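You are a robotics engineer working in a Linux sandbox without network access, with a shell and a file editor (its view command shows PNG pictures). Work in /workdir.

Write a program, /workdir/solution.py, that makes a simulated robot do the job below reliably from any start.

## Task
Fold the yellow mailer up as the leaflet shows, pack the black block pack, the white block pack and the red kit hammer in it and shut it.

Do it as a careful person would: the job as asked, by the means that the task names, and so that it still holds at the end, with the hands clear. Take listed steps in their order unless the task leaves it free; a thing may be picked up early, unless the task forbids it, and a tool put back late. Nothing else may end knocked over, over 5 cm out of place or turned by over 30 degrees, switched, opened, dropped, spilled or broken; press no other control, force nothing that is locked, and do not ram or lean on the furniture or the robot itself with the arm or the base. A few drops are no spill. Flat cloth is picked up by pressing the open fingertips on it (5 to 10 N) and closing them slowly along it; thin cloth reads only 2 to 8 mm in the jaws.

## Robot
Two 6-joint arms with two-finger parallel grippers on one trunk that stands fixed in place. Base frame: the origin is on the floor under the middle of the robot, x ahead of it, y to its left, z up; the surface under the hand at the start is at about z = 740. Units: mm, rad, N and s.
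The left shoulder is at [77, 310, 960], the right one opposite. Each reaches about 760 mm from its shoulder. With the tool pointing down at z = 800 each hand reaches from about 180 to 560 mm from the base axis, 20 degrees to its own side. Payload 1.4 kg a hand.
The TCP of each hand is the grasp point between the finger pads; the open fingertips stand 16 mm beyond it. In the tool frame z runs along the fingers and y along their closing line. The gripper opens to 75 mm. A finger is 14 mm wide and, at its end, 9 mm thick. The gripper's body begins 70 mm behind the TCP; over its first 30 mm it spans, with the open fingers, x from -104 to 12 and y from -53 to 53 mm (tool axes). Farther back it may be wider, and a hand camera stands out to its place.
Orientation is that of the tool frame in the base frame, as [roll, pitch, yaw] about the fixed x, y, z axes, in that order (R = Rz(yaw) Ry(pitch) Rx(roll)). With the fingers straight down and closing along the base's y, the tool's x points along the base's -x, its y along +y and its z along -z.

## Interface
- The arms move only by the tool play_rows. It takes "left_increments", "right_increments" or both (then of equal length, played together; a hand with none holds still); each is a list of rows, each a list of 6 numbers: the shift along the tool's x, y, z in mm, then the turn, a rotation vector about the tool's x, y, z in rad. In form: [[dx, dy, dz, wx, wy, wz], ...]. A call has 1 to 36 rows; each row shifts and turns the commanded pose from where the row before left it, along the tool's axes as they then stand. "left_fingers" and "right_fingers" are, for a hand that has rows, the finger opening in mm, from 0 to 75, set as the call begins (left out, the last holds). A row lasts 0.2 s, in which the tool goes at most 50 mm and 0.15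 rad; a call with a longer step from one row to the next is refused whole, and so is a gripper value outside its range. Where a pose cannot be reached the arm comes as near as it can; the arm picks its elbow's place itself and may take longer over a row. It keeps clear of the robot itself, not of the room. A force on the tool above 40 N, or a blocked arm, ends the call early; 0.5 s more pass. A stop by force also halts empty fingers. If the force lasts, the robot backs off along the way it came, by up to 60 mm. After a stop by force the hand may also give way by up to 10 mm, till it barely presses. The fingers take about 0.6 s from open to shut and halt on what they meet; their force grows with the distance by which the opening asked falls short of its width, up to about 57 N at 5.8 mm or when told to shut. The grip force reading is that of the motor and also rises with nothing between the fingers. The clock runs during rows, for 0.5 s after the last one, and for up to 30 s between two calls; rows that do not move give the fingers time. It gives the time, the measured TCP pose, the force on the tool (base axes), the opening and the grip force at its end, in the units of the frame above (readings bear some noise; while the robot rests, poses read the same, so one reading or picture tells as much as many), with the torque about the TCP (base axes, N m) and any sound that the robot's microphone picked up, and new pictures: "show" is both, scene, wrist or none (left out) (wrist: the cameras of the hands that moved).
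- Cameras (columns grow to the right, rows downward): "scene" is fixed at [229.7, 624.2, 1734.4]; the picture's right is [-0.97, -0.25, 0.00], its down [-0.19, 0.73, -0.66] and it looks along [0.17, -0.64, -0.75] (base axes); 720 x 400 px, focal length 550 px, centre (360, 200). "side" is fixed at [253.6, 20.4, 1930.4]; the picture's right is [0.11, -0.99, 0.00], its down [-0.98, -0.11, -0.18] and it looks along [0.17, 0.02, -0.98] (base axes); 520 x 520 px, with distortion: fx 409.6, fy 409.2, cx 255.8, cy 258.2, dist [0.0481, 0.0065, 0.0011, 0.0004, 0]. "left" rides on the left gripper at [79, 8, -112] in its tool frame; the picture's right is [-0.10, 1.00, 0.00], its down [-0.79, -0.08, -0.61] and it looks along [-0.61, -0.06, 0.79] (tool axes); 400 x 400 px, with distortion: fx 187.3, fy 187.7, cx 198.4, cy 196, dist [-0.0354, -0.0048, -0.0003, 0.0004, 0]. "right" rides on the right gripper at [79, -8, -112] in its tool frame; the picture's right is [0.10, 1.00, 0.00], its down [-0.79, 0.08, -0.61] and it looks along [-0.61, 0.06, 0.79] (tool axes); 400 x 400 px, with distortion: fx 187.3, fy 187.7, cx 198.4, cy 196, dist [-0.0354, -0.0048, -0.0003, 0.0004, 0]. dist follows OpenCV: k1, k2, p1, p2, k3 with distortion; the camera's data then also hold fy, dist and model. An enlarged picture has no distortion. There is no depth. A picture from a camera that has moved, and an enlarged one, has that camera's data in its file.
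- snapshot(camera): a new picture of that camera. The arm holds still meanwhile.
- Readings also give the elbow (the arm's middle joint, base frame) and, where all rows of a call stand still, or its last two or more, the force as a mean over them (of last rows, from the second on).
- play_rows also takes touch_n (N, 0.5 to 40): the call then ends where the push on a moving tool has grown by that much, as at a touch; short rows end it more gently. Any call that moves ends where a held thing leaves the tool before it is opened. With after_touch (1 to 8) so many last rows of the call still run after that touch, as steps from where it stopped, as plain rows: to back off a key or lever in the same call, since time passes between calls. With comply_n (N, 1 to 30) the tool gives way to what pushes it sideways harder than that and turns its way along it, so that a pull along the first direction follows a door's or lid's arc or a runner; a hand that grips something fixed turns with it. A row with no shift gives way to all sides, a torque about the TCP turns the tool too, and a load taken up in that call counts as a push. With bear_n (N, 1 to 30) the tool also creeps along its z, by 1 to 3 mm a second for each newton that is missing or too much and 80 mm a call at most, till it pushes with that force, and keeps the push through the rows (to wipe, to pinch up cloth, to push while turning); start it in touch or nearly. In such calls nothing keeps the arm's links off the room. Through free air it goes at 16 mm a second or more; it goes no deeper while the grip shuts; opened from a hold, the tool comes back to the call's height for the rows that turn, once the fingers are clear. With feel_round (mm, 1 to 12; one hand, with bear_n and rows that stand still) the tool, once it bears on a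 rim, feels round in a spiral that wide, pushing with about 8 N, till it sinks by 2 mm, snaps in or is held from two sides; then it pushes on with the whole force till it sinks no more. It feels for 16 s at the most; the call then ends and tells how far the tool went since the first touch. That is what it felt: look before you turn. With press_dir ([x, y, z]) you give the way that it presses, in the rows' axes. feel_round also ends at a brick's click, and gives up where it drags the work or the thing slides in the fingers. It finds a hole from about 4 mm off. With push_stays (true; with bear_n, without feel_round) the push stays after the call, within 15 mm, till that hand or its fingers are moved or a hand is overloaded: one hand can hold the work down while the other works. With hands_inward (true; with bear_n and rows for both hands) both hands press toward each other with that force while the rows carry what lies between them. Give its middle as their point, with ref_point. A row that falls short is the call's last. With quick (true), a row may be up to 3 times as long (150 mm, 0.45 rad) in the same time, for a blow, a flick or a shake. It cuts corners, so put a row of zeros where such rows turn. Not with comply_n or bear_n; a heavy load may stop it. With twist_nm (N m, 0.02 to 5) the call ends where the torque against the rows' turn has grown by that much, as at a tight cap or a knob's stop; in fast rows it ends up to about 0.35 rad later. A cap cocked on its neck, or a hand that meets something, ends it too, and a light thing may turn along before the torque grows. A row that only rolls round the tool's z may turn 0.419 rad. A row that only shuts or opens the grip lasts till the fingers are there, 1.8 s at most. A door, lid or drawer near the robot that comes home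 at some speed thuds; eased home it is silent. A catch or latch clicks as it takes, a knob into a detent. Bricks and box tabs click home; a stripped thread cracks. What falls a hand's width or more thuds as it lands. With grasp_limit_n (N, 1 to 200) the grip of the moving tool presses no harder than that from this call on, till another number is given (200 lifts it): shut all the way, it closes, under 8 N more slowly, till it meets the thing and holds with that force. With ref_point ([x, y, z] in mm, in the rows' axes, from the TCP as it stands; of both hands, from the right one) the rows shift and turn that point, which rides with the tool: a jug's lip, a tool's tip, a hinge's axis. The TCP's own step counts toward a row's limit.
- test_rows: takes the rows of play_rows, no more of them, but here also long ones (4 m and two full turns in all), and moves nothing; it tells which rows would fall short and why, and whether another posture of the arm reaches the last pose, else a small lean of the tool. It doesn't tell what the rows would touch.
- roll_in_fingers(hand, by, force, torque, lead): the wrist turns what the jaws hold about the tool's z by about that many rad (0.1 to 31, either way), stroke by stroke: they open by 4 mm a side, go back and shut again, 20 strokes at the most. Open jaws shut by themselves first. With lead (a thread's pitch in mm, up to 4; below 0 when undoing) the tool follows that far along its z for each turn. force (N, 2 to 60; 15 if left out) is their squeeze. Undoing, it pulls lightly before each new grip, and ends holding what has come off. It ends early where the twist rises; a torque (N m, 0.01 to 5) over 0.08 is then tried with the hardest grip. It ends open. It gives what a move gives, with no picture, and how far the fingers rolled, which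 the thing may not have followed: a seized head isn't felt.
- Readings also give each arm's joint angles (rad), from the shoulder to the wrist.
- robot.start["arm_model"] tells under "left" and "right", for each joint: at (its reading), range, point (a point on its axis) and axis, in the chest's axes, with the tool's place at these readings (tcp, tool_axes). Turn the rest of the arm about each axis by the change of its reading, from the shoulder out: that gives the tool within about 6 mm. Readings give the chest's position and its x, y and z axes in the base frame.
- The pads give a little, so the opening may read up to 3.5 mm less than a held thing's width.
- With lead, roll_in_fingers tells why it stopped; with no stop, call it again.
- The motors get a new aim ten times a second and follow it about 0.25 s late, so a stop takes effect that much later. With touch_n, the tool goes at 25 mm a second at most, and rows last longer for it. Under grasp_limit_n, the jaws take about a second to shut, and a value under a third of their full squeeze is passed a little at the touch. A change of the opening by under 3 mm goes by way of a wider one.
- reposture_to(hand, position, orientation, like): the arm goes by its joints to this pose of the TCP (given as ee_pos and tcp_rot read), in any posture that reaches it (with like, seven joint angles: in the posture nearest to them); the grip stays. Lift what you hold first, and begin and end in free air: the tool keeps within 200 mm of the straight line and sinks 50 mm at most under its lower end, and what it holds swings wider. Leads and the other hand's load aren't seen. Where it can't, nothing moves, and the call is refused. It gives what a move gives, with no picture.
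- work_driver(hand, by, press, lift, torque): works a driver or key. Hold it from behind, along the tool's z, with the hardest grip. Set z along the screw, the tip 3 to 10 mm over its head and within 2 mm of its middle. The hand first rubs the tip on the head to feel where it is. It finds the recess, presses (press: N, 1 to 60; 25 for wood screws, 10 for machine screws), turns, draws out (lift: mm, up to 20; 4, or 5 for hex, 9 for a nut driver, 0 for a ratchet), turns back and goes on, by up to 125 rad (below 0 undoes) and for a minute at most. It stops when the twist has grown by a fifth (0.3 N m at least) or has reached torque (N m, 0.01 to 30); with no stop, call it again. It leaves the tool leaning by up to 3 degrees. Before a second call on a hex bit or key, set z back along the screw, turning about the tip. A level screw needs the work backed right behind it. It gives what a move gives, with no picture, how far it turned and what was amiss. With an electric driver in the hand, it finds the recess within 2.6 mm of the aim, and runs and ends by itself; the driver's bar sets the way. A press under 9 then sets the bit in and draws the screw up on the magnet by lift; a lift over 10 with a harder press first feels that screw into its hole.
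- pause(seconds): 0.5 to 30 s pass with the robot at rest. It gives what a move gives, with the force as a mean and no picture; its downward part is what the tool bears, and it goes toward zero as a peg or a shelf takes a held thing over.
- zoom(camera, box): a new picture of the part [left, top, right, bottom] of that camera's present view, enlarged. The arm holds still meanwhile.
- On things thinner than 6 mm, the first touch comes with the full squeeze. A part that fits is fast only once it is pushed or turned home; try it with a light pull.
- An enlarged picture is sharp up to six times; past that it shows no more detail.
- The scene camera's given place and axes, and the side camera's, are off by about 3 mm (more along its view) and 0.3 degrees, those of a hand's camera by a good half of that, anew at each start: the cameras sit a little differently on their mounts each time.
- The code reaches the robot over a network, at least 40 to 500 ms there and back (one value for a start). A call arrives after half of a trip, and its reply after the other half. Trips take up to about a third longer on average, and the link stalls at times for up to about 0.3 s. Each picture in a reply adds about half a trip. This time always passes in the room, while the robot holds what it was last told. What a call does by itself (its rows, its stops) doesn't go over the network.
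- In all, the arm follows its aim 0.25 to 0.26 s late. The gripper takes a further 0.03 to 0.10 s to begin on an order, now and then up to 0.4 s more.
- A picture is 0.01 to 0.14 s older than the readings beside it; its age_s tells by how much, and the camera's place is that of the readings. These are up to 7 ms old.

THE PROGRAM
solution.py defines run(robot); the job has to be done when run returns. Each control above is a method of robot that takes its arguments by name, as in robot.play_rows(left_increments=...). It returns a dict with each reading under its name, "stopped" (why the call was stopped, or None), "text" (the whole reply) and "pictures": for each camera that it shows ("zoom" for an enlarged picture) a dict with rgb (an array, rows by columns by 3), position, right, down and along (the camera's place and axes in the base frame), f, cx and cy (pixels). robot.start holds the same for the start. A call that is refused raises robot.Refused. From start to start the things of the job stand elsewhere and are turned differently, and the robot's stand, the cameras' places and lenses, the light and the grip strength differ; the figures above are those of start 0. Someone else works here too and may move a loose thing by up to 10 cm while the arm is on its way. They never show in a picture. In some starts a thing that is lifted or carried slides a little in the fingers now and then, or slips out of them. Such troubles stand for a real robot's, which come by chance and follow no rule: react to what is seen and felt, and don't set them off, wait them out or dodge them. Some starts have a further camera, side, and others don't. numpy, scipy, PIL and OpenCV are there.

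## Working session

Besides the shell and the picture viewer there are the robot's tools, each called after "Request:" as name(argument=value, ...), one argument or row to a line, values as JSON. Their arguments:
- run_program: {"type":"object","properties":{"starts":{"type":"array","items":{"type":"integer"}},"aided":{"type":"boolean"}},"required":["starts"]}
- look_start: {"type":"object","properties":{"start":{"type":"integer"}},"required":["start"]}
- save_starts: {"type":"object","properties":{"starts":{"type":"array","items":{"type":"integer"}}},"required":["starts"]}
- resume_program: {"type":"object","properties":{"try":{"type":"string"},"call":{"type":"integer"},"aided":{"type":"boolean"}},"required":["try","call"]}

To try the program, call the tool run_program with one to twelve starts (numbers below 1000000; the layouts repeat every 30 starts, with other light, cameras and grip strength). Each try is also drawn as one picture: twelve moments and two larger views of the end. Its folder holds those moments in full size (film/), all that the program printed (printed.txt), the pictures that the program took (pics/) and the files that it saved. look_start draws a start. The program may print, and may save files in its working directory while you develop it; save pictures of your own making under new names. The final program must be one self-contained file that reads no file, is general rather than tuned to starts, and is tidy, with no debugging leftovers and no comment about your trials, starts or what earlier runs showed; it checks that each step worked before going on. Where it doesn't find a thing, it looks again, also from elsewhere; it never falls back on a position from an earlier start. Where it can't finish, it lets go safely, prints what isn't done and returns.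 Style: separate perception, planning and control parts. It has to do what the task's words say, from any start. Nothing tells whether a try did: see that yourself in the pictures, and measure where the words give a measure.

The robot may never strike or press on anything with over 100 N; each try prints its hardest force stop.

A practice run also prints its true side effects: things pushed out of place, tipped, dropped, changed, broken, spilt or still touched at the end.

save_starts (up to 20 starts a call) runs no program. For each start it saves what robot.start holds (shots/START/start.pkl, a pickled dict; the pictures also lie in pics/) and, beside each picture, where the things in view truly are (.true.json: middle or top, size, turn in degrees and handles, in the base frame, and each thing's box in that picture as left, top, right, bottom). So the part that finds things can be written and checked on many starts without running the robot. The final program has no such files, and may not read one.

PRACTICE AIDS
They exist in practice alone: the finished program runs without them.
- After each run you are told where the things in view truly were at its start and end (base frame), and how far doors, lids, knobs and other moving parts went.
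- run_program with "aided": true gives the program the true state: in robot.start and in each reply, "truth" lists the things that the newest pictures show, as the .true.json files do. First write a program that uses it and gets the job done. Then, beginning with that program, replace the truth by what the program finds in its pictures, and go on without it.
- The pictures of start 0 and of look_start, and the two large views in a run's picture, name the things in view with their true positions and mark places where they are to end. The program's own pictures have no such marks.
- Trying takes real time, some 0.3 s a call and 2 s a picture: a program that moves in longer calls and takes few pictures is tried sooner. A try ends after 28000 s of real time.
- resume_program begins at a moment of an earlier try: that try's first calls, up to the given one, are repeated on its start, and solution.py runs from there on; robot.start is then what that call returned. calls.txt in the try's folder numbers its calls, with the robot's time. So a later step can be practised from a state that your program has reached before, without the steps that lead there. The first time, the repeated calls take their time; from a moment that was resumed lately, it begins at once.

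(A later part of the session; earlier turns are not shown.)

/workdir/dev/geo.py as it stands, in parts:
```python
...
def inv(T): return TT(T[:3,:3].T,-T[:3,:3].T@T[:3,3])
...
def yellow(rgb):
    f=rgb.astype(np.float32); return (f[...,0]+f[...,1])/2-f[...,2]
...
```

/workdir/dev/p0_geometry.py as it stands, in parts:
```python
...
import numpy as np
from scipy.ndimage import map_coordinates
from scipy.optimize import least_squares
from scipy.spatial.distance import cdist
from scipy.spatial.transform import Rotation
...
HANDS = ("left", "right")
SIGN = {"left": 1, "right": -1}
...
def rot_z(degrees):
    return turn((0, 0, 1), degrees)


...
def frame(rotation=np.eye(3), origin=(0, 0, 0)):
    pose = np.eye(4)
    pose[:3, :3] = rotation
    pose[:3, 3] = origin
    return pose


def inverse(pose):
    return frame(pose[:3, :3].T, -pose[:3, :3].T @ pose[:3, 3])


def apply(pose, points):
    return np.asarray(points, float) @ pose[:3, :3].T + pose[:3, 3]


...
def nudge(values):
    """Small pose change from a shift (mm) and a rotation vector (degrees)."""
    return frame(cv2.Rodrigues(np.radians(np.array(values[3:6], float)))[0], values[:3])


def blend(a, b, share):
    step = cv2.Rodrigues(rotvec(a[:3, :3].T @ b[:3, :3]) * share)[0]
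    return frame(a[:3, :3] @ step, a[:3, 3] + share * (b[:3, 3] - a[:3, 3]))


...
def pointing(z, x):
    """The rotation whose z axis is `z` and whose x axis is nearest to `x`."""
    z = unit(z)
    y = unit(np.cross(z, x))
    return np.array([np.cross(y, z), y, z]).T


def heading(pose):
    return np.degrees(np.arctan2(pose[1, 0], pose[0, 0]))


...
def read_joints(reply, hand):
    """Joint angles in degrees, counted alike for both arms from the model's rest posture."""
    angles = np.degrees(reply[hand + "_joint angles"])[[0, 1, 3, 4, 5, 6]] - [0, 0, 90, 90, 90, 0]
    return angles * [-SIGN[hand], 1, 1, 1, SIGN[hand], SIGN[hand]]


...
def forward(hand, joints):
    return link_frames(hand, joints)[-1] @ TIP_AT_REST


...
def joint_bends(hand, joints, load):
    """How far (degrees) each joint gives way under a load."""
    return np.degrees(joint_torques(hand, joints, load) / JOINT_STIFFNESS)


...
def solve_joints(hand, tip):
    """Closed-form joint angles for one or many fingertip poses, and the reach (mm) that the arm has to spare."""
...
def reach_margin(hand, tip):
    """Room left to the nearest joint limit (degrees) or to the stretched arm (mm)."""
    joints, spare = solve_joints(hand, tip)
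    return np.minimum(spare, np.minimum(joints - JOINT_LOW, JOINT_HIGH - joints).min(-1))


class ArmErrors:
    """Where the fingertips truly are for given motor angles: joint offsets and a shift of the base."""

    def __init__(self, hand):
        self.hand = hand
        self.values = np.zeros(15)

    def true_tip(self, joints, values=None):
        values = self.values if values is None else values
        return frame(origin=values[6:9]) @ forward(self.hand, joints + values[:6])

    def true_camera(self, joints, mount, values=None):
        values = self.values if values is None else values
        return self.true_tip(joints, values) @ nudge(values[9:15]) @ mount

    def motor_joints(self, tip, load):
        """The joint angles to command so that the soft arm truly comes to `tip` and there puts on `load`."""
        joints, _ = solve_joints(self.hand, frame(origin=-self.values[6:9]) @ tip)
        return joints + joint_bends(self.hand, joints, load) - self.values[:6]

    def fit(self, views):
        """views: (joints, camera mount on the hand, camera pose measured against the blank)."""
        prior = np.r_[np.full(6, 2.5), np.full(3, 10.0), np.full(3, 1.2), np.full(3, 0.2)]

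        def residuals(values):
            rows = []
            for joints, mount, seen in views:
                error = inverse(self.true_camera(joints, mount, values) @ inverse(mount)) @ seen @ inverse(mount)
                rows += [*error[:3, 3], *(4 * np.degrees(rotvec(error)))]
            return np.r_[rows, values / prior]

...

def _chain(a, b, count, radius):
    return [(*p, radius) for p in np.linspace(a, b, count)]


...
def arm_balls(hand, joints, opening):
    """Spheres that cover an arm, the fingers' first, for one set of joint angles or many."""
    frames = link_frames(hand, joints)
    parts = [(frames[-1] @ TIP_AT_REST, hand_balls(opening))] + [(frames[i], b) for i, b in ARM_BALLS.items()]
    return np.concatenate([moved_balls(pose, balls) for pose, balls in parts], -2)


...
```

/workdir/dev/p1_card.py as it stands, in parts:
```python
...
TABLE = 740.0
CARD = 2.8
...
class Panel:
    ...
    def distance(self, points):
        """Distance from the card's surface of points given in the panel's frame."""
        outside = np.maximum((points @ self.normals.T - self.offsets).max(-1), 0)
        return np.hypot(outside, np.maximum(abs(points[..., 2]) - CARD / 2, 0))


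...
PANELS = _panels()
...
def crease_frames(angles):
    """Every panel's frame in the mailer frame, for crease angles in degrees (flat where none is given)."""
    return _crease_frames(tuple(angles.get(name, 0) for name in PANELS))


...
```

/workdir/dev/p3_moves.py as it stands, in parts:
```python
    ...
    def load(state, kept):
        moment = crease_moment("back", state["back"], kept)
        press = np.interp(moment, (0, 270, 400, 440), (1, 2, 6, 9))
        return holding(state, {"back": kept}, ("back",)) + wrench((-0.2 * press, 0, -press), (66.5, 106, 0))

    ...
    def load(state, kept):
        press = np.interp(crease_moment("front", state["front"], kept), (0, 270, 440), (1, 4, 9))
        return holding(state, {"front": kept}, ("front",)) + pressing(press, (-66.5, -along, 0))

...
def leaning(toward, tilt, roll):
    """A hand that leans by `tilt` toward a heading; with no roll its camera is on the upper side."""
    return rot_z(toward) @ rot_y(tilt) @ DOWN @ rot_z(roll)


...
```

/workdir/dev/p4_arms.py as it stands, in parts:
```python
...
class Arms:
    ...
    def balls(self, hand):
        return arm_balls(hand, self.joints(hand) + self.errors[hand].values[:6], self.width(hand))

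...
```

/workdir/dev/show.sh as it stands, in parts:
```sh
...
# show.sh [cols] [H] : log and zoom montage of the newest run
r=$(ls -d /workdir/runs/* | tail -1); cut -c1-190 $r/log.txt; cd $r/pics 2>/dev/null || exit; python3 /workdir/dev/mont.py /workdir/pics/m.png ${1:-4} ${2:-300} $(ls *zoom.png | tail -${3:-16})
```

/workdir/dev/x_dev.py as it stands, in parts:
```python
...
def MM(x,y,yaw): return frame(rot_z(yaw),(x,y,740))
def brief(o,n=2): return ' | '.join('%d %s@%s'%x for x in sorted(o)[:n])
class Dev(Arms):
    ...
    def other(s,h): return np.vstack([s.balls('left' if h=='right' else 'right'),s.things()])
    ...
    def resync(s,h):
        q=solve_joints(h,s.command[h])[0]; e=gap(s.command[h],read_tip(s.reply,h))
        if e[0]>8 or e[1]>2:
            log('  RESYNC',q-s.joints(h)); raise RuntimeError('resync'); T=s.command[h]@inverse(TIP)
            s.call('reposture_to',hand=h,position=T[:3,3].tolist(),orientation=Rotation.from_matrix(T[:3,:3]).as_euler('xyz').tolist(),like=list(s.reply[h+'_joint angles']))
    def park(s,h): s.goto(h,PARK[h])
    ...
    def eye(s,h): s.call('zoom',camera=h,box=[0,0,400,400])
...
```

```bash
cd /workdir
mkdir -p dev/old; cp dev/p*_*.py dev/x_dev.py dev/planx.py dev/old/
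python3 - <<'E'
s=open('/workdir/dev/p0_geometry.py').read()
a=s.index('class ArmErrors:'); b=s.index('def _chain(')
s=s[:a]+'''class ArmErrors:
    """How an arm differs from what its motors tell: the joints' zeros, the seat of its base, that of its camera."""

    SPREAD = np.r_[0.7, 1, 1, 2, 2, 3, 7, 7, 5, 0.6, 0.8, 0.3, 1.5, 2, 2.5, 0.15, 0.15, 0.15]

    def __init__(self, hand, values=np.zeros(18)):
        self.hand, self.values, self.zeros = hand, values, values[:6]
        foot = frame(origin=(60, 300 * SIGN[hand], 920))
        self.seat = foot @ nudge(values[6:12]) @ inverse(foot)

    def true_tip(self, joints):
        return self.seat @ forward(self.hand, joints + self.zeros)

    def true_camera(self, joints, mount):
        return self.true_tip(joints) @ nudge(self.values[12:]) @ mount

    def motor_joints(self, tip, load=np.zeros(6)):
        """The joint angles to command so that the soft arm truly comes to `tip` and there puts on `load`."""
        joints, _ = solve_joints(self.hand, inverse(self.seat) @ tip)
        return joints + joint_bends(self.hand, joints, load) - self.zeros


'''+s[b:]
s=s.replace('''def blend(a, b, share):''','''def twist(before, after):
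    """The small motion between two poses, as the shift of the base's origin and a rotation vector."""
    change = after @ inverse(before) - np.eye(4)
    return np.r_[change[:3, 3], change[2, 1], change[0, 2], change[1, 0]]


def blend(a, b, share):''').replace('from scipy.ndimage import map_coordinates\nfrom scipy.optimize import least_squares\n','from scipy.linalg import block_diag\n')
open('/workdir/dev/p0_geometry.py','w').write(s)
E
git mv 2>/dev/null; mv dev/p4_arms.py dev/p6_arms.py; mv dev/p3_moves.py dev/p5_moves.py; mv dev/p2_room.py dev/p4_room.py
cat > dev/p2_sight.py <<'E'


# ---------------------------------------------------------------- perception: the mailer

NAMES = list(PANELS)
CREASES = NAMES[1:]


def _carried():
    """For each panel, the creases that move it."""
    table = np.zeros((len(NAMES), len(CREASES)))
    for row, name in zip(table, NAMES):
        while name != "floor":
            row[CREASES.index(name)] = 1
            name = PANELS[name].parent
    return table


def _edges(stride=7):
    """Points along every panel's edge: its panel, its place and outward direction there, and whether it is a crease."""
    rows = []
    for index, (name, panel) in enumerate(PANELS.items()):
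        joined = [other for key, other in PANELS.items() if other.parent == name or key == panel.parent]
        for a, b, outward in zip(panel.corners, np.roll(panel.corners, -1, 0), panel.normals):
            count = round(np.linalg.norm(b - a) / stride)
            for point in np.linspace(a, b, 2 * count + 1)[1::2]:
                beyond = apply(panel.flat, point + outward)
                crease = any(other.distance(apply(inverse(other.flat), beyond)) == 0 for other in joined)
                notch = name == "front" and outward[0] > 0.9 and abs(point[1]) < 12
                tab = name.endswith("inner") and outward[0] > 0.9 and 21 < abs(point[1]) < 49
                if not notch:
                    rows.append([index, *(point + 4 * tab * outward), *outward, crease])
    rows = np.array(rows)
    return rows[:, 0].astype(int), rows[:, 1:4], rows[:, 4:7], rows[:, 7] > 0


CARRIED = _carried()
EDGE_PANEL, EDGE_POINT, EDGE_OUTWARD, EDGE_IS_CREASE = _edges()


def panel_poses(place, angles):
    return place @ np.array(list(crease_frames(angles).values()))


def edge_points(poses, inward=0):
    own = poses[EDGE_PANEL]
    return np.einsum("nij,nj->ni", own[:, :3, :3], EDGE_POINT - inward * EDGE_OUTWARD) + own[:, :3, 3]


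def card_in_line(poses, eye, points, own):
    """How far (mm) behind each point the line of sight first meets a panel other than its own; negative if before it."""
    nearest = np.full(len(points), np.inf)
    for index, (panel, pose) in enumerate(zip(PANELS.values(), poses)):
        start, ray = (eye - pose[:3, 3]) @ pose[:3, :3], (points - eye) @ pose[:3, :3]
        share = -start[2] / (ray[:, 2] + 1e-9)
        inside = ((start + share[:, None] * ray) @ panel.normals.T <= panel.offsets + 0.5).all(1)
        nearest = np.where(inside & (share > 0) & (own != index), np.minimum(share, nearest), nearest)
    return (nearest - 1) * np.linalg.norm(points - eye, axis=1)


def sample(image, pixels, outside=0.0):
    """An image's values at pixel positions, given as an array of rows by columns by 2."""
    return cv2.remap(image, pixels.astype(np.float32), None, cv2.INTER_LINEAR, borderValue=outside)


class View:
    """A picture made ready for measuring. For a hand's camera, `hand`, `joints` and `tip` are the readings beside it."""

    def __init__(self, picture, arms, hand=None, joints=None, tip=np.eye(4)):
        self.picture, self.hand, self.joints = picture, hand, joints
        self.given = frame(pointing(picture["along"], picture["right"]), picture["position"])
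        self.mount = inverse(tip) @ self.given
        self.camera = self.given
        self.rgb = cv2.GaussianBlur(picture["rgb"].astype(np.float32), (0, 0), 0.7)
        red, green, blue = self.rgb.transpose(2, 0, 1)
        self.card = ((blue < 0.47 * green) & (red > 45) & (green > 0.56 * red) & (green < 1.08 * red)).astype(np.float32)
        self.yellow = (red + green) / 2 - blue
        self.yellow /= np.median(self.yellow[self.card > 0]) if self.card.sum() > 200 else 150
        self.clear = np.ones_like(self.card)
        middles = apply(inverse(self.given), arms[:, :3])
        for middle, pixel, radius in zip(middles, self.pixels(arms[:, :3]), arms[:, 3]):
            if middle[2] > radius + 8:
                size = picture["f"] * (radius + 3) * np.linalg.norm(middle) / (middle[2] ** 2 - radius ** 2)
                cv2.circle(self.clear, [int(x) for x in pixel], int(size + 3), 0, -1)

    def pixels(self, points):
        """Where points of the base frame show in the picture; those behind the camera fall outside it."""
        picture, seen = self.picture, apply(inverse(self.camera), points)
        depth = np.maximum(seen[..., 2], 1e-3)
        x, y = np.clip(seen[..., 0] / depth, -9, 9), np.clip(seen[..., 1] / depth, -9, 9)
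        if "dist" in picture:
            k1, k2, p1, p2, k3 = picture["dist"]
            r = np.minimum(x * x + y * y, 3)
            radial = 1 + r * (k1 + r * (k2 + r * k3))
            x, y = x * radial + 2 * p1 * x * y + p2 * (r + 2 * x * x), y * radial + p1 * (r + 2 * y * y) + 2 * p2 * x * y
        return np.stack([picture["f"] * x + picture["cx"], picture.get("fy", picture["f"]) * y + picture["cy"]], -1)


class Contours:
    """The card's edges that an eye at this place sees, against the room or against card farther off."""

    def __init__(self, poses, eye, chosen=slice(None)):
        panel, crease = EDGE_PANEL[chosen], EDGE_IS_CREASE[chosen]
        points, normal = edge_points(poses)[chosen], poses[panel, :3, 2]
        outward = np.einsum("nij,nj->ni", poses[panel, :3, :3], EDGE_OUTWARD[chosen])
        along, ray = np.cross(normal, outward), points - eye
        across = np.cross(along, ray)
        across *= (np.sign((across * outward).sum(1)) / np.linalg.norm(across, axis=1))[:, None]
        facing = -np.sign((normal * ray).sum(1))[:, None]
        points = points + CARD / 2 * np.where(crease[:, None], across, facing * normal)
        cut = CARD * abs((normal * across).sum(1)) * ((outward * ray).sum(1) < 0) * ~crease
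        before = card_in_line(poses, eye, points - 2 * outward, panel)
        beyond = card_in_line(poses, eye, points + (cut + 3.5)[:, None] * across, panel)
        keep = (before > -4) & (np.isinf(beyond) | (beyond > 6) & ~crease)
        self.panel, self.points, self.along, self.across = panel[keep], points[keep], along[keep], across[keep]
        self.cut, self.free = cut[keep], np.isinf(beyond[keep])
        self.levers = np.c_[self.across, np.cross(self.points, self.across)]

    def project(self, view):
        """Each point's pixel, its edge's direction and normal there, and the pixels that a millimetre makes."""
        self.pixels = view.pixels(self.points)
        self.tangent = view.pixels(self.points + self.along) - self.pixels
        self.tangent /= np.linalg.norm(self.tangent, axis=1)[:, None] + 1e-9
        self.normal = self.tangent[:, ::-1] * (1, -1)
        gain = ((view.pixels(self.points + self.across) - self.pixels) * self.normal).sum(1)
        self.normal *= np.sign(gain)[:, None]
        self.gain = abs(gain) + 1e-6
        self.shown = sample(view.clear, self.pixels[None])[0] > 0.99

    def find(self, view, reach):
        """How far (mm) beyond each point the picture has such an edge, within `reach` pixels, and how plain it is."""
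        shares = np.linspace(-1, 1, 41)
        offsets = np.multiply.outer(reach * np.ones(len(self.points)), shares)

        def at(image, shift, aside=0):
            steps = offsets + np.reshape(shift, (-1, 1))
            return sample(image, (self.pixels + aside * self.tangent)[:, None] + steps[..., None] * self.normal[:, None])

        drop = sum(at(view.yellow, -0.75, aside) - at(view.yellow, 0.75, aside) for aside in (-1.5, 0, 1.5)) / 3
        cut = self.cut * self.gain
        drop = np.where((self.free | (cut > 0.8))[:, None], drop, abs(drop))
        behind = at(view.card, cut + 3)
        plain = drop * at(view.card, -1.5) * at(view.clear, 2) * np.where(self.free[:, None], 1 - 0.8 * behind, behind)
        rows, peak = np.arange(len(plain)), (plain * np.exp(-shares ** 2)).argmax(1)
        near = abs(offsets - offsets[rows, peak, None]) < 1.6
        weights = np.maximum(drop - 0.5 * drop[rows, peak, None], 0) * near + 1e-9 * near
        return (weights * offsets).sum(1) / weights.sum(1) / self.gain, plain[rows, peak] * self.shown


def hinge_twists(place, poses):
    """What a millimetre or a degree of the mailer's place, and a degree of each crease, does to the card."""
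    axes = np.r_[place[:3, :3].T, -poses[1:, :3, 1]] * np.radians(1)
    points = np.r_[poses[[0, 0, 0], :3, 3], poses[1:, :3, 3]]
    return np.r_[np.c_[place[:3, :3].T, np.zeros((3, 3))], np.c_[np.cross(points, axes), axes]]


def edge_slopes(contours, twists):
    """How far (mm) each edge point moves outward for a unit of each of the mailer's values."""
    return contours.levers @ twists.T * np.c_[np.ones((len(contours.panel), 6)), CARRIED[contours.panel]]


def locate(views, place, angles, shift, turn_by):
    """The place, within a shift (mm) and a turn (degrees) of this one, where the card covers most of what is yellow."""
    points = edge_points(panel_poses(np.eye(4), angles), 8)[::7]
    maps = [cv2.GaussianBlur((2 * view.card - 1) * view.clear, (0, 0), 2) for view in views]
    for stride, twirl in ((20, 10), (7, 3.5), (3, 1.5)):
        marks = np.arange(-shift, shift + 1, stride)
        shifts = np.stack(np.meshgrid(marks, marks, [0]), -1).reshape(-1, 1, 3)
        found = []
        for yaw in np.arange(-turn_by, turn_by + 0.1, twirl):
            turned = place @ frame(rot_z(yaw))
            scores = sum(sample(image, view.pixels(apply(turned, points) + shifts)).mean(1) for view, image in zip(views, maps))
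            found.append((scores.max(), frame(origin=shifts[scores.argmax(), 0]) @ turned))
        place, shift, turn_by = max(found, key=lambda entry: entry[0])[1], 1.05 * stride, 1.05 * twirl
    return place


class Sight:
    """What is known of the mailer's place and creases and of the arms' errors: one estimate that pictures refine."""

    COUNT = 6 + len(CREASES)
    SLOTS = {"left": slice(COUNT, COUNT + 18), "right": slice(COUNT + 18, COUNT + 36)}
    WOBBLE = np.array([0.8, 0.8, 0.8, 0.17, 0.17, 0.17])

    def __init__(self):
        self.place, self.angles = frame(origin=(0, 0, TABLE)), dict.fromkeys(CREASES, 0.0)
        self.errors = {hand: ArmErrors(hand) for hand in HANDS}
        self.variance = np.diag(np.r_[np.ones(self.COUNT), ArmErrors.SPREAD, ArmErrors.SPREAD] ** 2)
        self.support = {}

    def doubt(self, shift, yaw, tilt, creases):
        """Start afresh on the mailer, with these spreads (mm, degrees) about what is expected of it now."""
        self.place = frame(rot_z(heading(self.place)), (*self.place[:2, 3], TABLE))
        spreads = np.r_[shift, shift, 0.1 + tilt, tilt, tilt, yaw, [creases[name] for name in CREASES]]
        self.variance = block_diag(np.diag(spreads ** 2), self.variance[self.COUNT:, self.COUNT:])

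    def aim_camera(self, view, wobble=np.zeros(6)):
        if view.hand:
            view.camera = self.errors[view.hand].true_camera(view.joints, nudge(wobble) @ view.mount)

    def camera_twists(self, view):
        """What a unit of each of the arm's errors, and of the picture's own wobble, does to its camera."""
        values, step = self.errors[view.hand].values, 1e-3
        cameras = [ArmErrors(view.hand, values + step * change[:18]).true_camera(view.joints, nudge(step * change[18:]) @ view.mount)
                   for change in np.eye(25, 24, -1)]
        return np.array([twist(cameras[0], camera) for camera in cameras[1:]]) / step

    def refine(self, views, rounds=(1, 0.7, 0.45, 0.3, 0.18, 0.1, 0.05, 0.02)):
        """Fit the card's edges to those in the hands' pictures, looking less far for them in each round."""
        count = len(self.variance)
        variance = block_diag(self.variance, np.diag(np.tile(self.WOBBLE, len(views)) ** 2))
        prior, change = np.linalg.inv(variance), np.zeros(len(variance))
        place, angles, errors = self.place, dict(self.angles), dict(self.errors)
        cameras = [self.camera_twists(view) for view in views]
        for scale in rounds:
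            poses, parts = panel_poses(self.place, self.angles), []
            twists = hinge_twists(self.place, poses)
            for index, (view, camera) in enumerate(zip(views, cameras)):
                own = slice(count + 6 * index, count + 6 * index + 6)
                self.aim_camera(view, change[own])
                contours = Contours(poses, view.camera[:3, 3])
                contours.project(view)
                slopes = np.zeros((len(contours.panel), len(change)))
                slopes[:, :self.COUNT] = edge_slopes(contours, twists)
                slopes[:, self.SLOTS[view.hand]], slopes[:, own] = np.split(-contours.levers @ camera.T, [18], 1)
                reach = np.clip(2.5 * scale * contours.gain * np.sqrt((slopes @ variance * slopes).sum(1)), 3, 32)
                offsets, plain = contours.find(view, reach)
                noise = np.hypot(0.5 / contours.gain, 0.7) * np.where(contours.free, 1, 1.5)
                found = plain > np.where(contours.free, 0.1, 0.06)
                parts.append([a[contours.shown] for a in (slopes, offsets, noise, reach / contours.gain, found, contours.panel)])
            slopes, offsets, noise, reach, found, panel = map(np.concatenate, zip(*parts))
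            step = np.zeros(len(change))
            for width in (1, 0.6, 0.4, 0.25):
                weights = found / noise ** 2 / (1 + ((offsets - slopes @ step) / np.maximum(width * reach, noise)) ** 2) ** 2
                information = prior + slopes.T * weights @ slopes / 3
                step = np.linalg.solve(information, slopes.T * weights @ offsets / 3 - prior @ change)
            change += step
            self.place = place @ nudge(change[:6])
            self.angles = {name: angles[name] + more for name, more in zip(CREASES, change[6:])}
            self.errors.update({hand: ArmErrors(hand, errors[hand].values + change[slot]) for hand, slot in self.SLOTS.items()})
        self.variance = np.linalg.inv(information)[:count, :count]
        fits = found & (abs(offsets - slopes @ step) < 2 * noise)
        self.support = {name: (fits[panel == index].sum(), (panel == index).sum()) for index, name in enumerate(NAMES)}
        return fits.sum() / (len(fits) + 10)
E
cat > dev/planx.py <<'E'
import glob,os,pickle,time,sys,json
os.chdir('/tmp')
exec(''.join(open(f).read() for f in sorted(glob.glob('/workdir/dev/p[0-9]_*.py'))))
np.set_printoptions(precision=1,suppress=True,linewidth=200)
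def MM(x,y,yaw): return frame(rot_z(yaw),(x,y,740))
def brief(o,n=2): return ' | '.join('%d %s@%s'%x for x in sorted(o)[:n])
def draw(S,v,k=2):
    im=cv2.resize((v.picture['rgb']*(.6+.4*v.clear[...,None])).astype(np.uint8),None,fx=k,fy=k,interpolation=cv2.INTER_CUBIC)
    c=Contours(panel_poses(S.place,S.angles),v.camera[:3,3]); c.project(v); o,p=c.find(v,3)
    for uv,f,s,oo,pp,g in zip(c.pixels,c.free,c.shown,o,p,c.gain):
        if s: cv2.circle(im,[int(x) for x in (uv+.5)*k],1,((0,160,0) if f else (0,0,255)) if pp>(.1 if f else .06) and abs(oo)<2*np.hypot(.5/g,.7) else (255,0,0),-1)
    return im
def sheet(ims,cols,name='/workdir/pics/m.png'):
    ims=ims+[0*ims[0]]*(-len(ims)%cols); cv2.imwrite(name,np.vstack([np.hstack(ims[i:i+cols]) for i in range(0,len(ims),cols)])[...,::-1])
E
cat > /tmp/t1.py <<'E'
exec(open('/workdir/dev/planx.py').read())
print(len(EDGE_PANEL)); ims=[]
for run in ('085_start0','085_start3'):
    V=pickle.load(open(f'/workdir/runs/{run}/views.pkl','rb')); t=time.time()
    vs=[View(v['c'],arm_balls(v['h'],v['q'],75),v['h'],v['q'],v['tip']) for v in V]; t1=time.time()
    S=Sight(); S.place=locate(vs[::21],MM(420,-150,0),{},300,180); print(heading(S.place),S.place[:3,3],heading(V[0]['M']),V[0]['M'][:3,3],t1-t,time.time()-t1)
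    S.doubt(20,5,.02,dict.fromkeys(CREASES,.3)); t=time.time()
    print(np.array([100*S.refine([v]) for v in vs]).astype(int),time.time()-t)
    print(heading(S.place),S.place[:3,3],[S.errors[h].values for h in HANDS]); ims+=[draw(S,vs[i]) for i in(41,83)]
    pickle.dump({h:S.errors[h].values for h in HANDS}|{'M':S.place},open(f'/tmp/full_{run}.pkl','wb'))
sheet(ims,2)
E
python3 /tmp/t1.py
```

```text
938
165.82500000000002 [  91.7 -478.4  740. ] -8.0 [ 382. -214.  740.] 13.00640058517456 2.963913917541504
[0 0 0 0 0 0 0 0 0 0 0 0 0 0 0 0 0 0 0 0 0 0 0 0 0 0 0 0 0 0 0 0 0 0 0 0 0 0 0 0 0 0 0 0 0 0 0 0 0 0 0 0 0 0 0 0 0 0 0 0 0 0 0 0 0 0 0 0 0 0 0 0 0 0 0 0 0 0 0 0 0 0 0 0] 7.739428997039795
165.82500000000002 [  91.7 -478.4  740. ] [array([0., 0., 0., 0., 0., 0., 0., 0., 0., 0., 0., 0., 0., 0., 0., 0., 0., 0.]), array([0., 0., 0., 0., 0., 0., 0., 0., 0., 0., 0., 0., 0., 0., 0., 0., 0., 0.])]
165.82500000000002 [  91.7 -478.4  740. ] -5.0 [ 330. -202.  740.] 10.180856466293335 1.2664132118225098
[0 0 0 0 0 0 0 0 0 0 0 0 0 0 0 0 0 0 0 0 0 0 0 0 0 0 0 0 0 0 0 0 0 0 0 0 0 0 0 0 0 0 0 0 0 0 0 0 0 0 0 0 0 0 0 0 0 0 0 0 0 0 0 0 0 0 0 0 0 0 0 0 0 0 0 0 0 0 0 0 0 0 0 0] 7.593296051025391
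165.82500000000002 [  91.7 -478.4  740. ] [array([0., 0., 0., 0., 0., 0., 0., 0., 0., 0., 0., 0., 0., 0., 0., 0., 0., 0.]), array([0., 0., 0., 0., 0., 0., 0., 0., 0., 0., 0., 0., 0., 0., 0., 0., 0., 0.])]
```

View /workdir/pics/m.png

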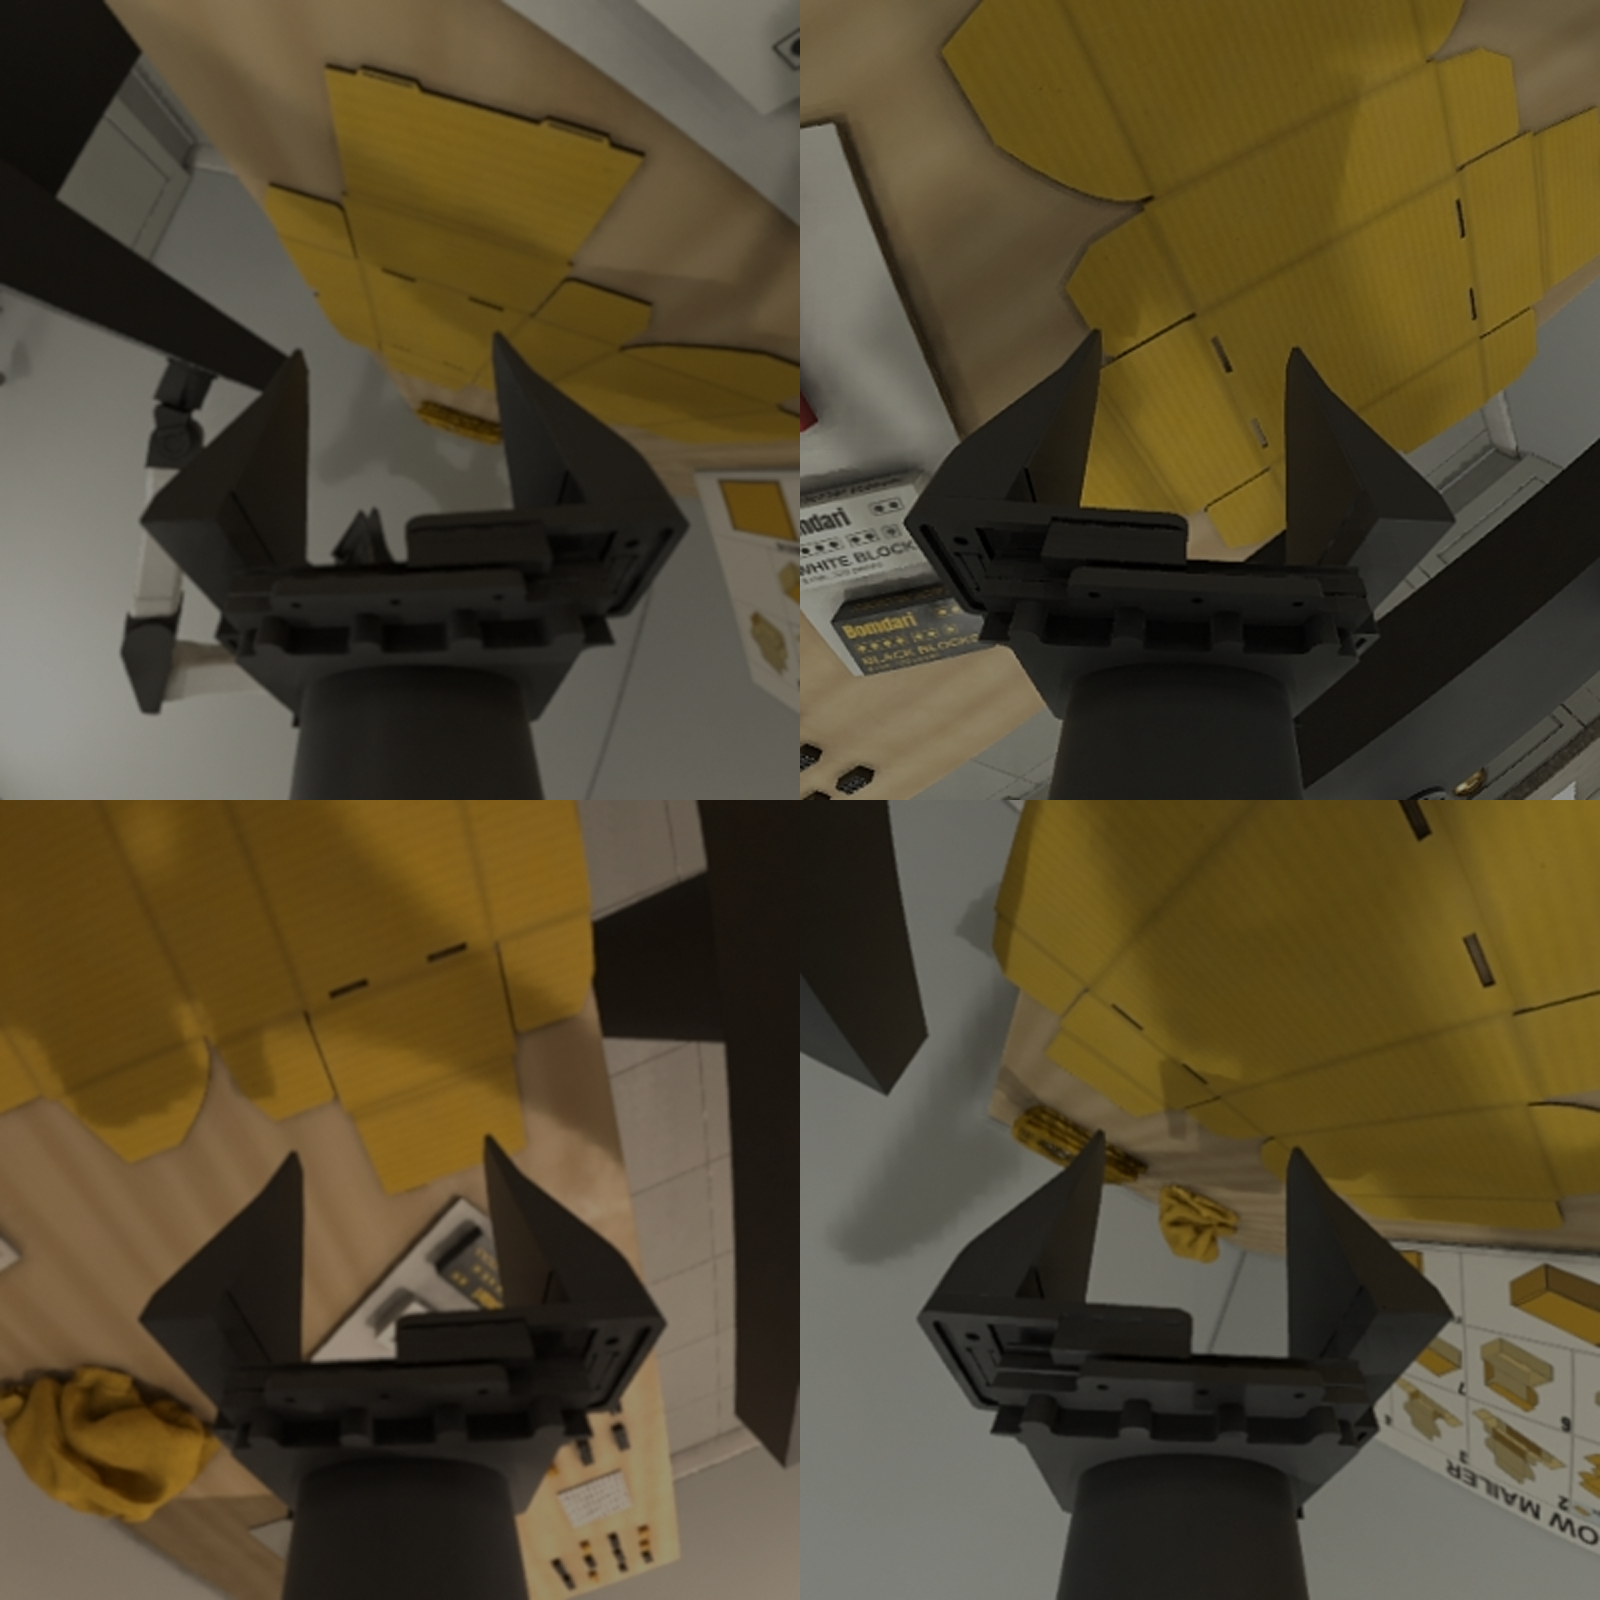

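```bash
cd /workdir; python3 - <<'E'
s=open('/workdir/dev/p2_sight.py').read()
a=s.index('        self.clear = np.ones_like'); b=s.index('    def pixels(self, points):')
s=s[:a]+'''        self.clear = self.unhidden(arms)

    def unhidden(self, balls):
        """The pixels that none of these spheres hides."""
        picture, (height, width) = self.picture, self.card.shape
        grid = np.stack(np.meshgrid(np.arange(1.5, width, 4), np.arange(1.5, height, 4)), -1)
        rays = np.dstack([(grid - (picture["cx"], picture["cy"])) / picture["f"], np.ones(grid.shape[:2])])
        rays[..., :2] += (grid - self.pixels(apply(self.given, rays))) / picture["f"]
        rays /= np.linalg.norm(rays, axis=2, keepdims=True)
        middles = apply(inverse(self.given), balls[:, :3])
        touching = (middles ** 2).sum(1) - (balls[:, 3] + 5) ** 2
        hidden = (rays @ middles[touching > 400].T > np.sqrt(touching[touching > 400])).any(2)
        return cv2.resize(1 - hidden.astype(np.float32), (width, height))

'''+s[b:]
open('/workdir/dev/p2_sight.py','w').write(s)
s=open('/workdir/dev/planx.py').read().replace('k=2):','k=1):').replace("cv2.circle(im,[int(x) for x in (uv+.5)*k],1,","cv2.circle(im,[int(x) for x in (uv+.5)*k],1,")
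open('/workdir/dev/planx.py','w').write(s)
E
sed -i 's/sheet(ims,2)/sheet(ims,4)/' /tmp/t1.py; OMP_NUM_THREADS=1 python3 /tmp/t1.py
```

```text
938
-10.674999999999999 [ 394.6 -211.3  740. ] -8.0 [ 382. -214.  740.] 14.524773836135864 3.0386500358581543
[81 86 89 91 91 86 89 87 89 91 89 89 91 89 88 89 91 86 86 86 90 86 87 82 87 86 87 89 89 84 89 90 90 87 90 90 86 88 85 90 86 89 91 87 90 89 91 90 88 91 91 89 90 83 87 89 91 89 89 89 91 90 89 89 88 90
 90 90 92 90 89 91 89 92 91 87 90 92 91 89 88 88 92 87] 7.257114410400391
-8.556267461543781 [ 384.  -217.7  740. ] [array([-0.2,  1.2, -0. , -2.2, -1. , -1.6, -1.5,  0. , -1.2,  0.2, -1.2, -0. ,  0.1,  0.3, -2.8,  0. ,  0. ,  0. ]), array([-0.3,  0.7,  0.8,  0. , -0.2,  4.3,  4.1, -0.1, -2.7, -0.1, -1.4, -0.1, -1. ,  1.1, -3.4, -0.1, -0.2, -0. ])]
-8.674999999999999 [ 333.6 -211.3  740. ] -5.0 [ 330. -202.  740.] 4.407882928848267 1.186671495437622
[87 85 91 89 86 83 88 82 89 89 84 88 88 88 89 83 89 88 88 88 84 88 86 88 87 88 89 85 86 86 85 84 87 89 89 87 89 82 88 90 85 87 90 91 91 91 90 88 87 88 85 91 90 90 91 92 92 91 91 91 90 90 93 89 90 88
 92 90 91 91 90 90 92 91 90 91 93 89 92 91 84 91 87 86] 5.401486873626709
-4.773213482813828 [ 324.7 -206.6  740. ] [array([-0.4, -0.2, -0.1,  1.2,  1.4,  4.2, -0. , -2.1, -3.9,  0. ,  0.1, -0.1,  2.1,  3.6, -5. , -0.1, -0.1, -0. ]), array([-0.3,  0.2, -0. ,  2.9,  0.7,  2.4,  5.3, -2.1, -6. , -0.1, -0.7, -0. ,  0.3, -0.3, -6.1, -0.2, -0.1, -0. ])]
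```

View /workdir/pics/m.png

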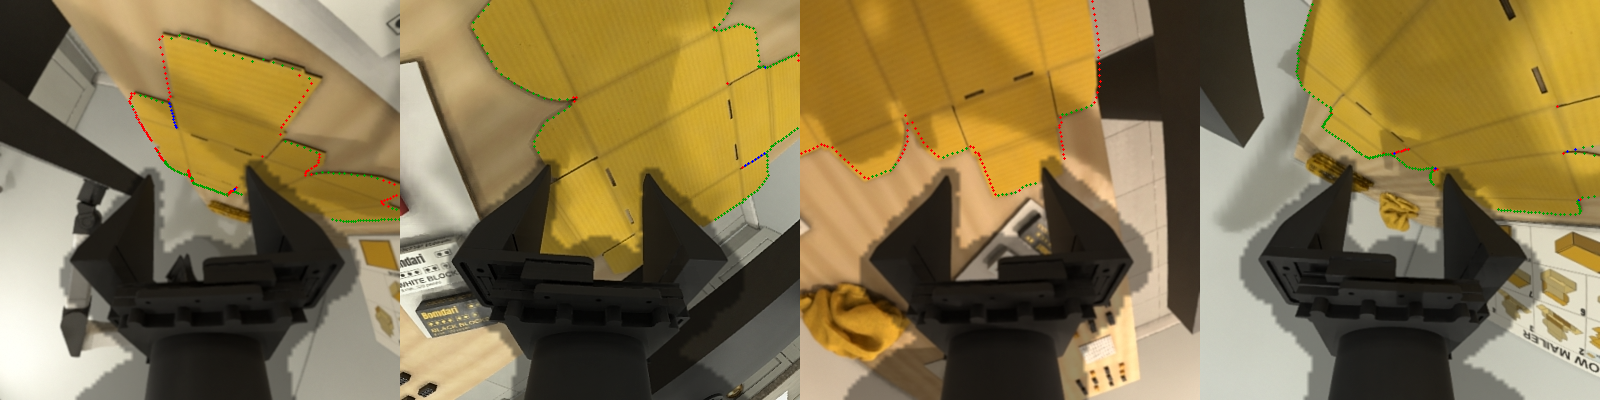

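```bash
cd /workdir; sed -i 's/0.6, 0.8, 0.3, 1.5, 2, 2.5, 0.15/0.6, 0.8, 0.3, 1.5, 2, 3.5, 0.15/' dev/p0_geometry.py; cat > /tmp/t2.py <<'E'
exec(open('/workdir/dev/planx.py').read())
rng=np.random.default_rng(0); np.set_printoptions(precision=1)
W={h:[] for h in HANDS}
for h in HANDS:
    while len(W[h])<200:
        t=frame(leaning(rng.uniform(0,360),72*rng.uniform()**.6,rng.uniform(0,360)),(rng.uniform(300,520),rng.uniform(-330,-60),rng.uniform(745,900)))
        if reach_margin(h,t)>6: W[h].append(solve_joints(h,t)[0])
for run in ('085_start0','085_start3'):
    V=pickle.load(open(f'/workdir/runs/{run}/views.pkl','rb')); F=pickle.load(open(f'/tmp/full_{run}.pkl','rb'))
    vs=[View(v['c'],arm_balls(v['h'],v['q'],75),v['h'],v['q'],v['tip']) for v in V]
    for n in (4,6,9,14):
      out=[]
      for seed in range(3):
        S=Sight(); S.place=V[0]['M']; S.doubt(20,5,.02,dict.fromkeys(CREASES,.3))
        for h in HANDS:
            c=[v for v in vs if v.hand==h]; ch=[c[seed*9]]
            while len(ch)<n: ch.append(max(c,key=lambda v:min(np.linalg.norm((v.joints-w.joints)*(1,1,1,1,1,.5)) for w in ch)))
            for v in ch: S.refine([v])
        for h in HANDS:
            d=np.linalg.norm(((inverse(S.place)@S.errors[h].true_tip(np.array(W[h])))-(inverse(F['M'])@ArmErrors(h,F[h]).true_tip(np.array(W[h]))))[:,:3,3],axis=1); out.append('%.1f/%.1f'%(np.median(d),np.percentile(d,95)))
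      print(run,n,out)
E
OMP_NUM_THREADS=1 python3 /tmp/t2.py
```

```text
085_start0 4 ['2.2/3.8', '0.9/1.8', '1.6/2.7', '3.1/4.0', '0.9/1.4', '3.1/4.6']
085_start0 6 ['1.3/1.9', '0.8/1.3', '1.6/3.0', '2.7/3.6', '0.8/1.3', '0.9/1.9']
085_start0 9 ['1.1/1.4', '0.7/1.1', '0.8/1.6', '1.7/2.2', '0.9/1.5', '0.9/1.8']
085_start0 14 ['0.7/1.0', '0.7/1.1', '0.6/1.2', '1.1/1.5', '0.7/1.2', '0.5/0.9']
085_start3 4 ['5.1/5.9', '1.2/2.4', '1.1/2.0', '1.9/3.9', '1.7/2.6', '2.4/4.4']
085_start3 6 ['2.2/2.8', '1.4/2.5', '1.6/2.5', '1.4/3.5', '1.7/2.2', '2.2/4.3']
085_start3 9 ['1.3/1.9', '0.9/1.5', '1.0/1.6', '0.9/1.8', '0.9/1.5', '1.9/3.1']
085_start3 14 ['0.6/1.0', '0.7/1.1', '1.0/1.6', '0.7/1.1', '0.7/1.0', '1.3/1.6']
```

```bash
cd /workdir; cat > /tmp/t3.py <<'E'
exec(open('/workdir/dev/planx.py').read())
ims=[]
for n in (0,2,3,30,32,33,38,43,46,48):
    s=pickle.load(open(f'/workdir/shots/{n}/start.pkl','rb')); T={t['name']:t for f in glob.glob(f'/workdir/shots/{n}/pics/*.true.json') for t in json.load(open(f))['things']}
    w=T['white block pack']; F=frame(rot_z(w['yaw']+90),(*w['centre'][:2],764.5))
    for cam in('left','right'):
        v=View(s['pictures'][cam],arm_balls(cam,read_joints(s,cam),75))
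        X,Y=np.meshgrid(np.arange(-200,200,1.),np.arange(100,-100,-1.)); uv=v.pixels(apply(F,np.stack([X,Y,0*X],-1)))
        if sample(v.clear,uv).mean()>.6: ims.append(sample(v.picture['rgb'],uv))
V=pickle.load(open(f'/workdir/runs/085_start3/views.pkl','rb')); F=frame(rot_z(26),(433,193,764.5))
for v in V[:42]:
    v=View(v['c'],arm_balls(v['h'],v['q'],75)); uv=v.pixels(apply(F,np.stack([X,Y,0*X],-1)))
    if sample(v.clear,uv).mean()>.75: ims.append(sample(v.picture['rgb'],uv))
print(len(ims)); sheet(ims[:8],4)
E
OMP_NUM_THREADS=1 python3 /tmp/t3.py
```

```text
14
```

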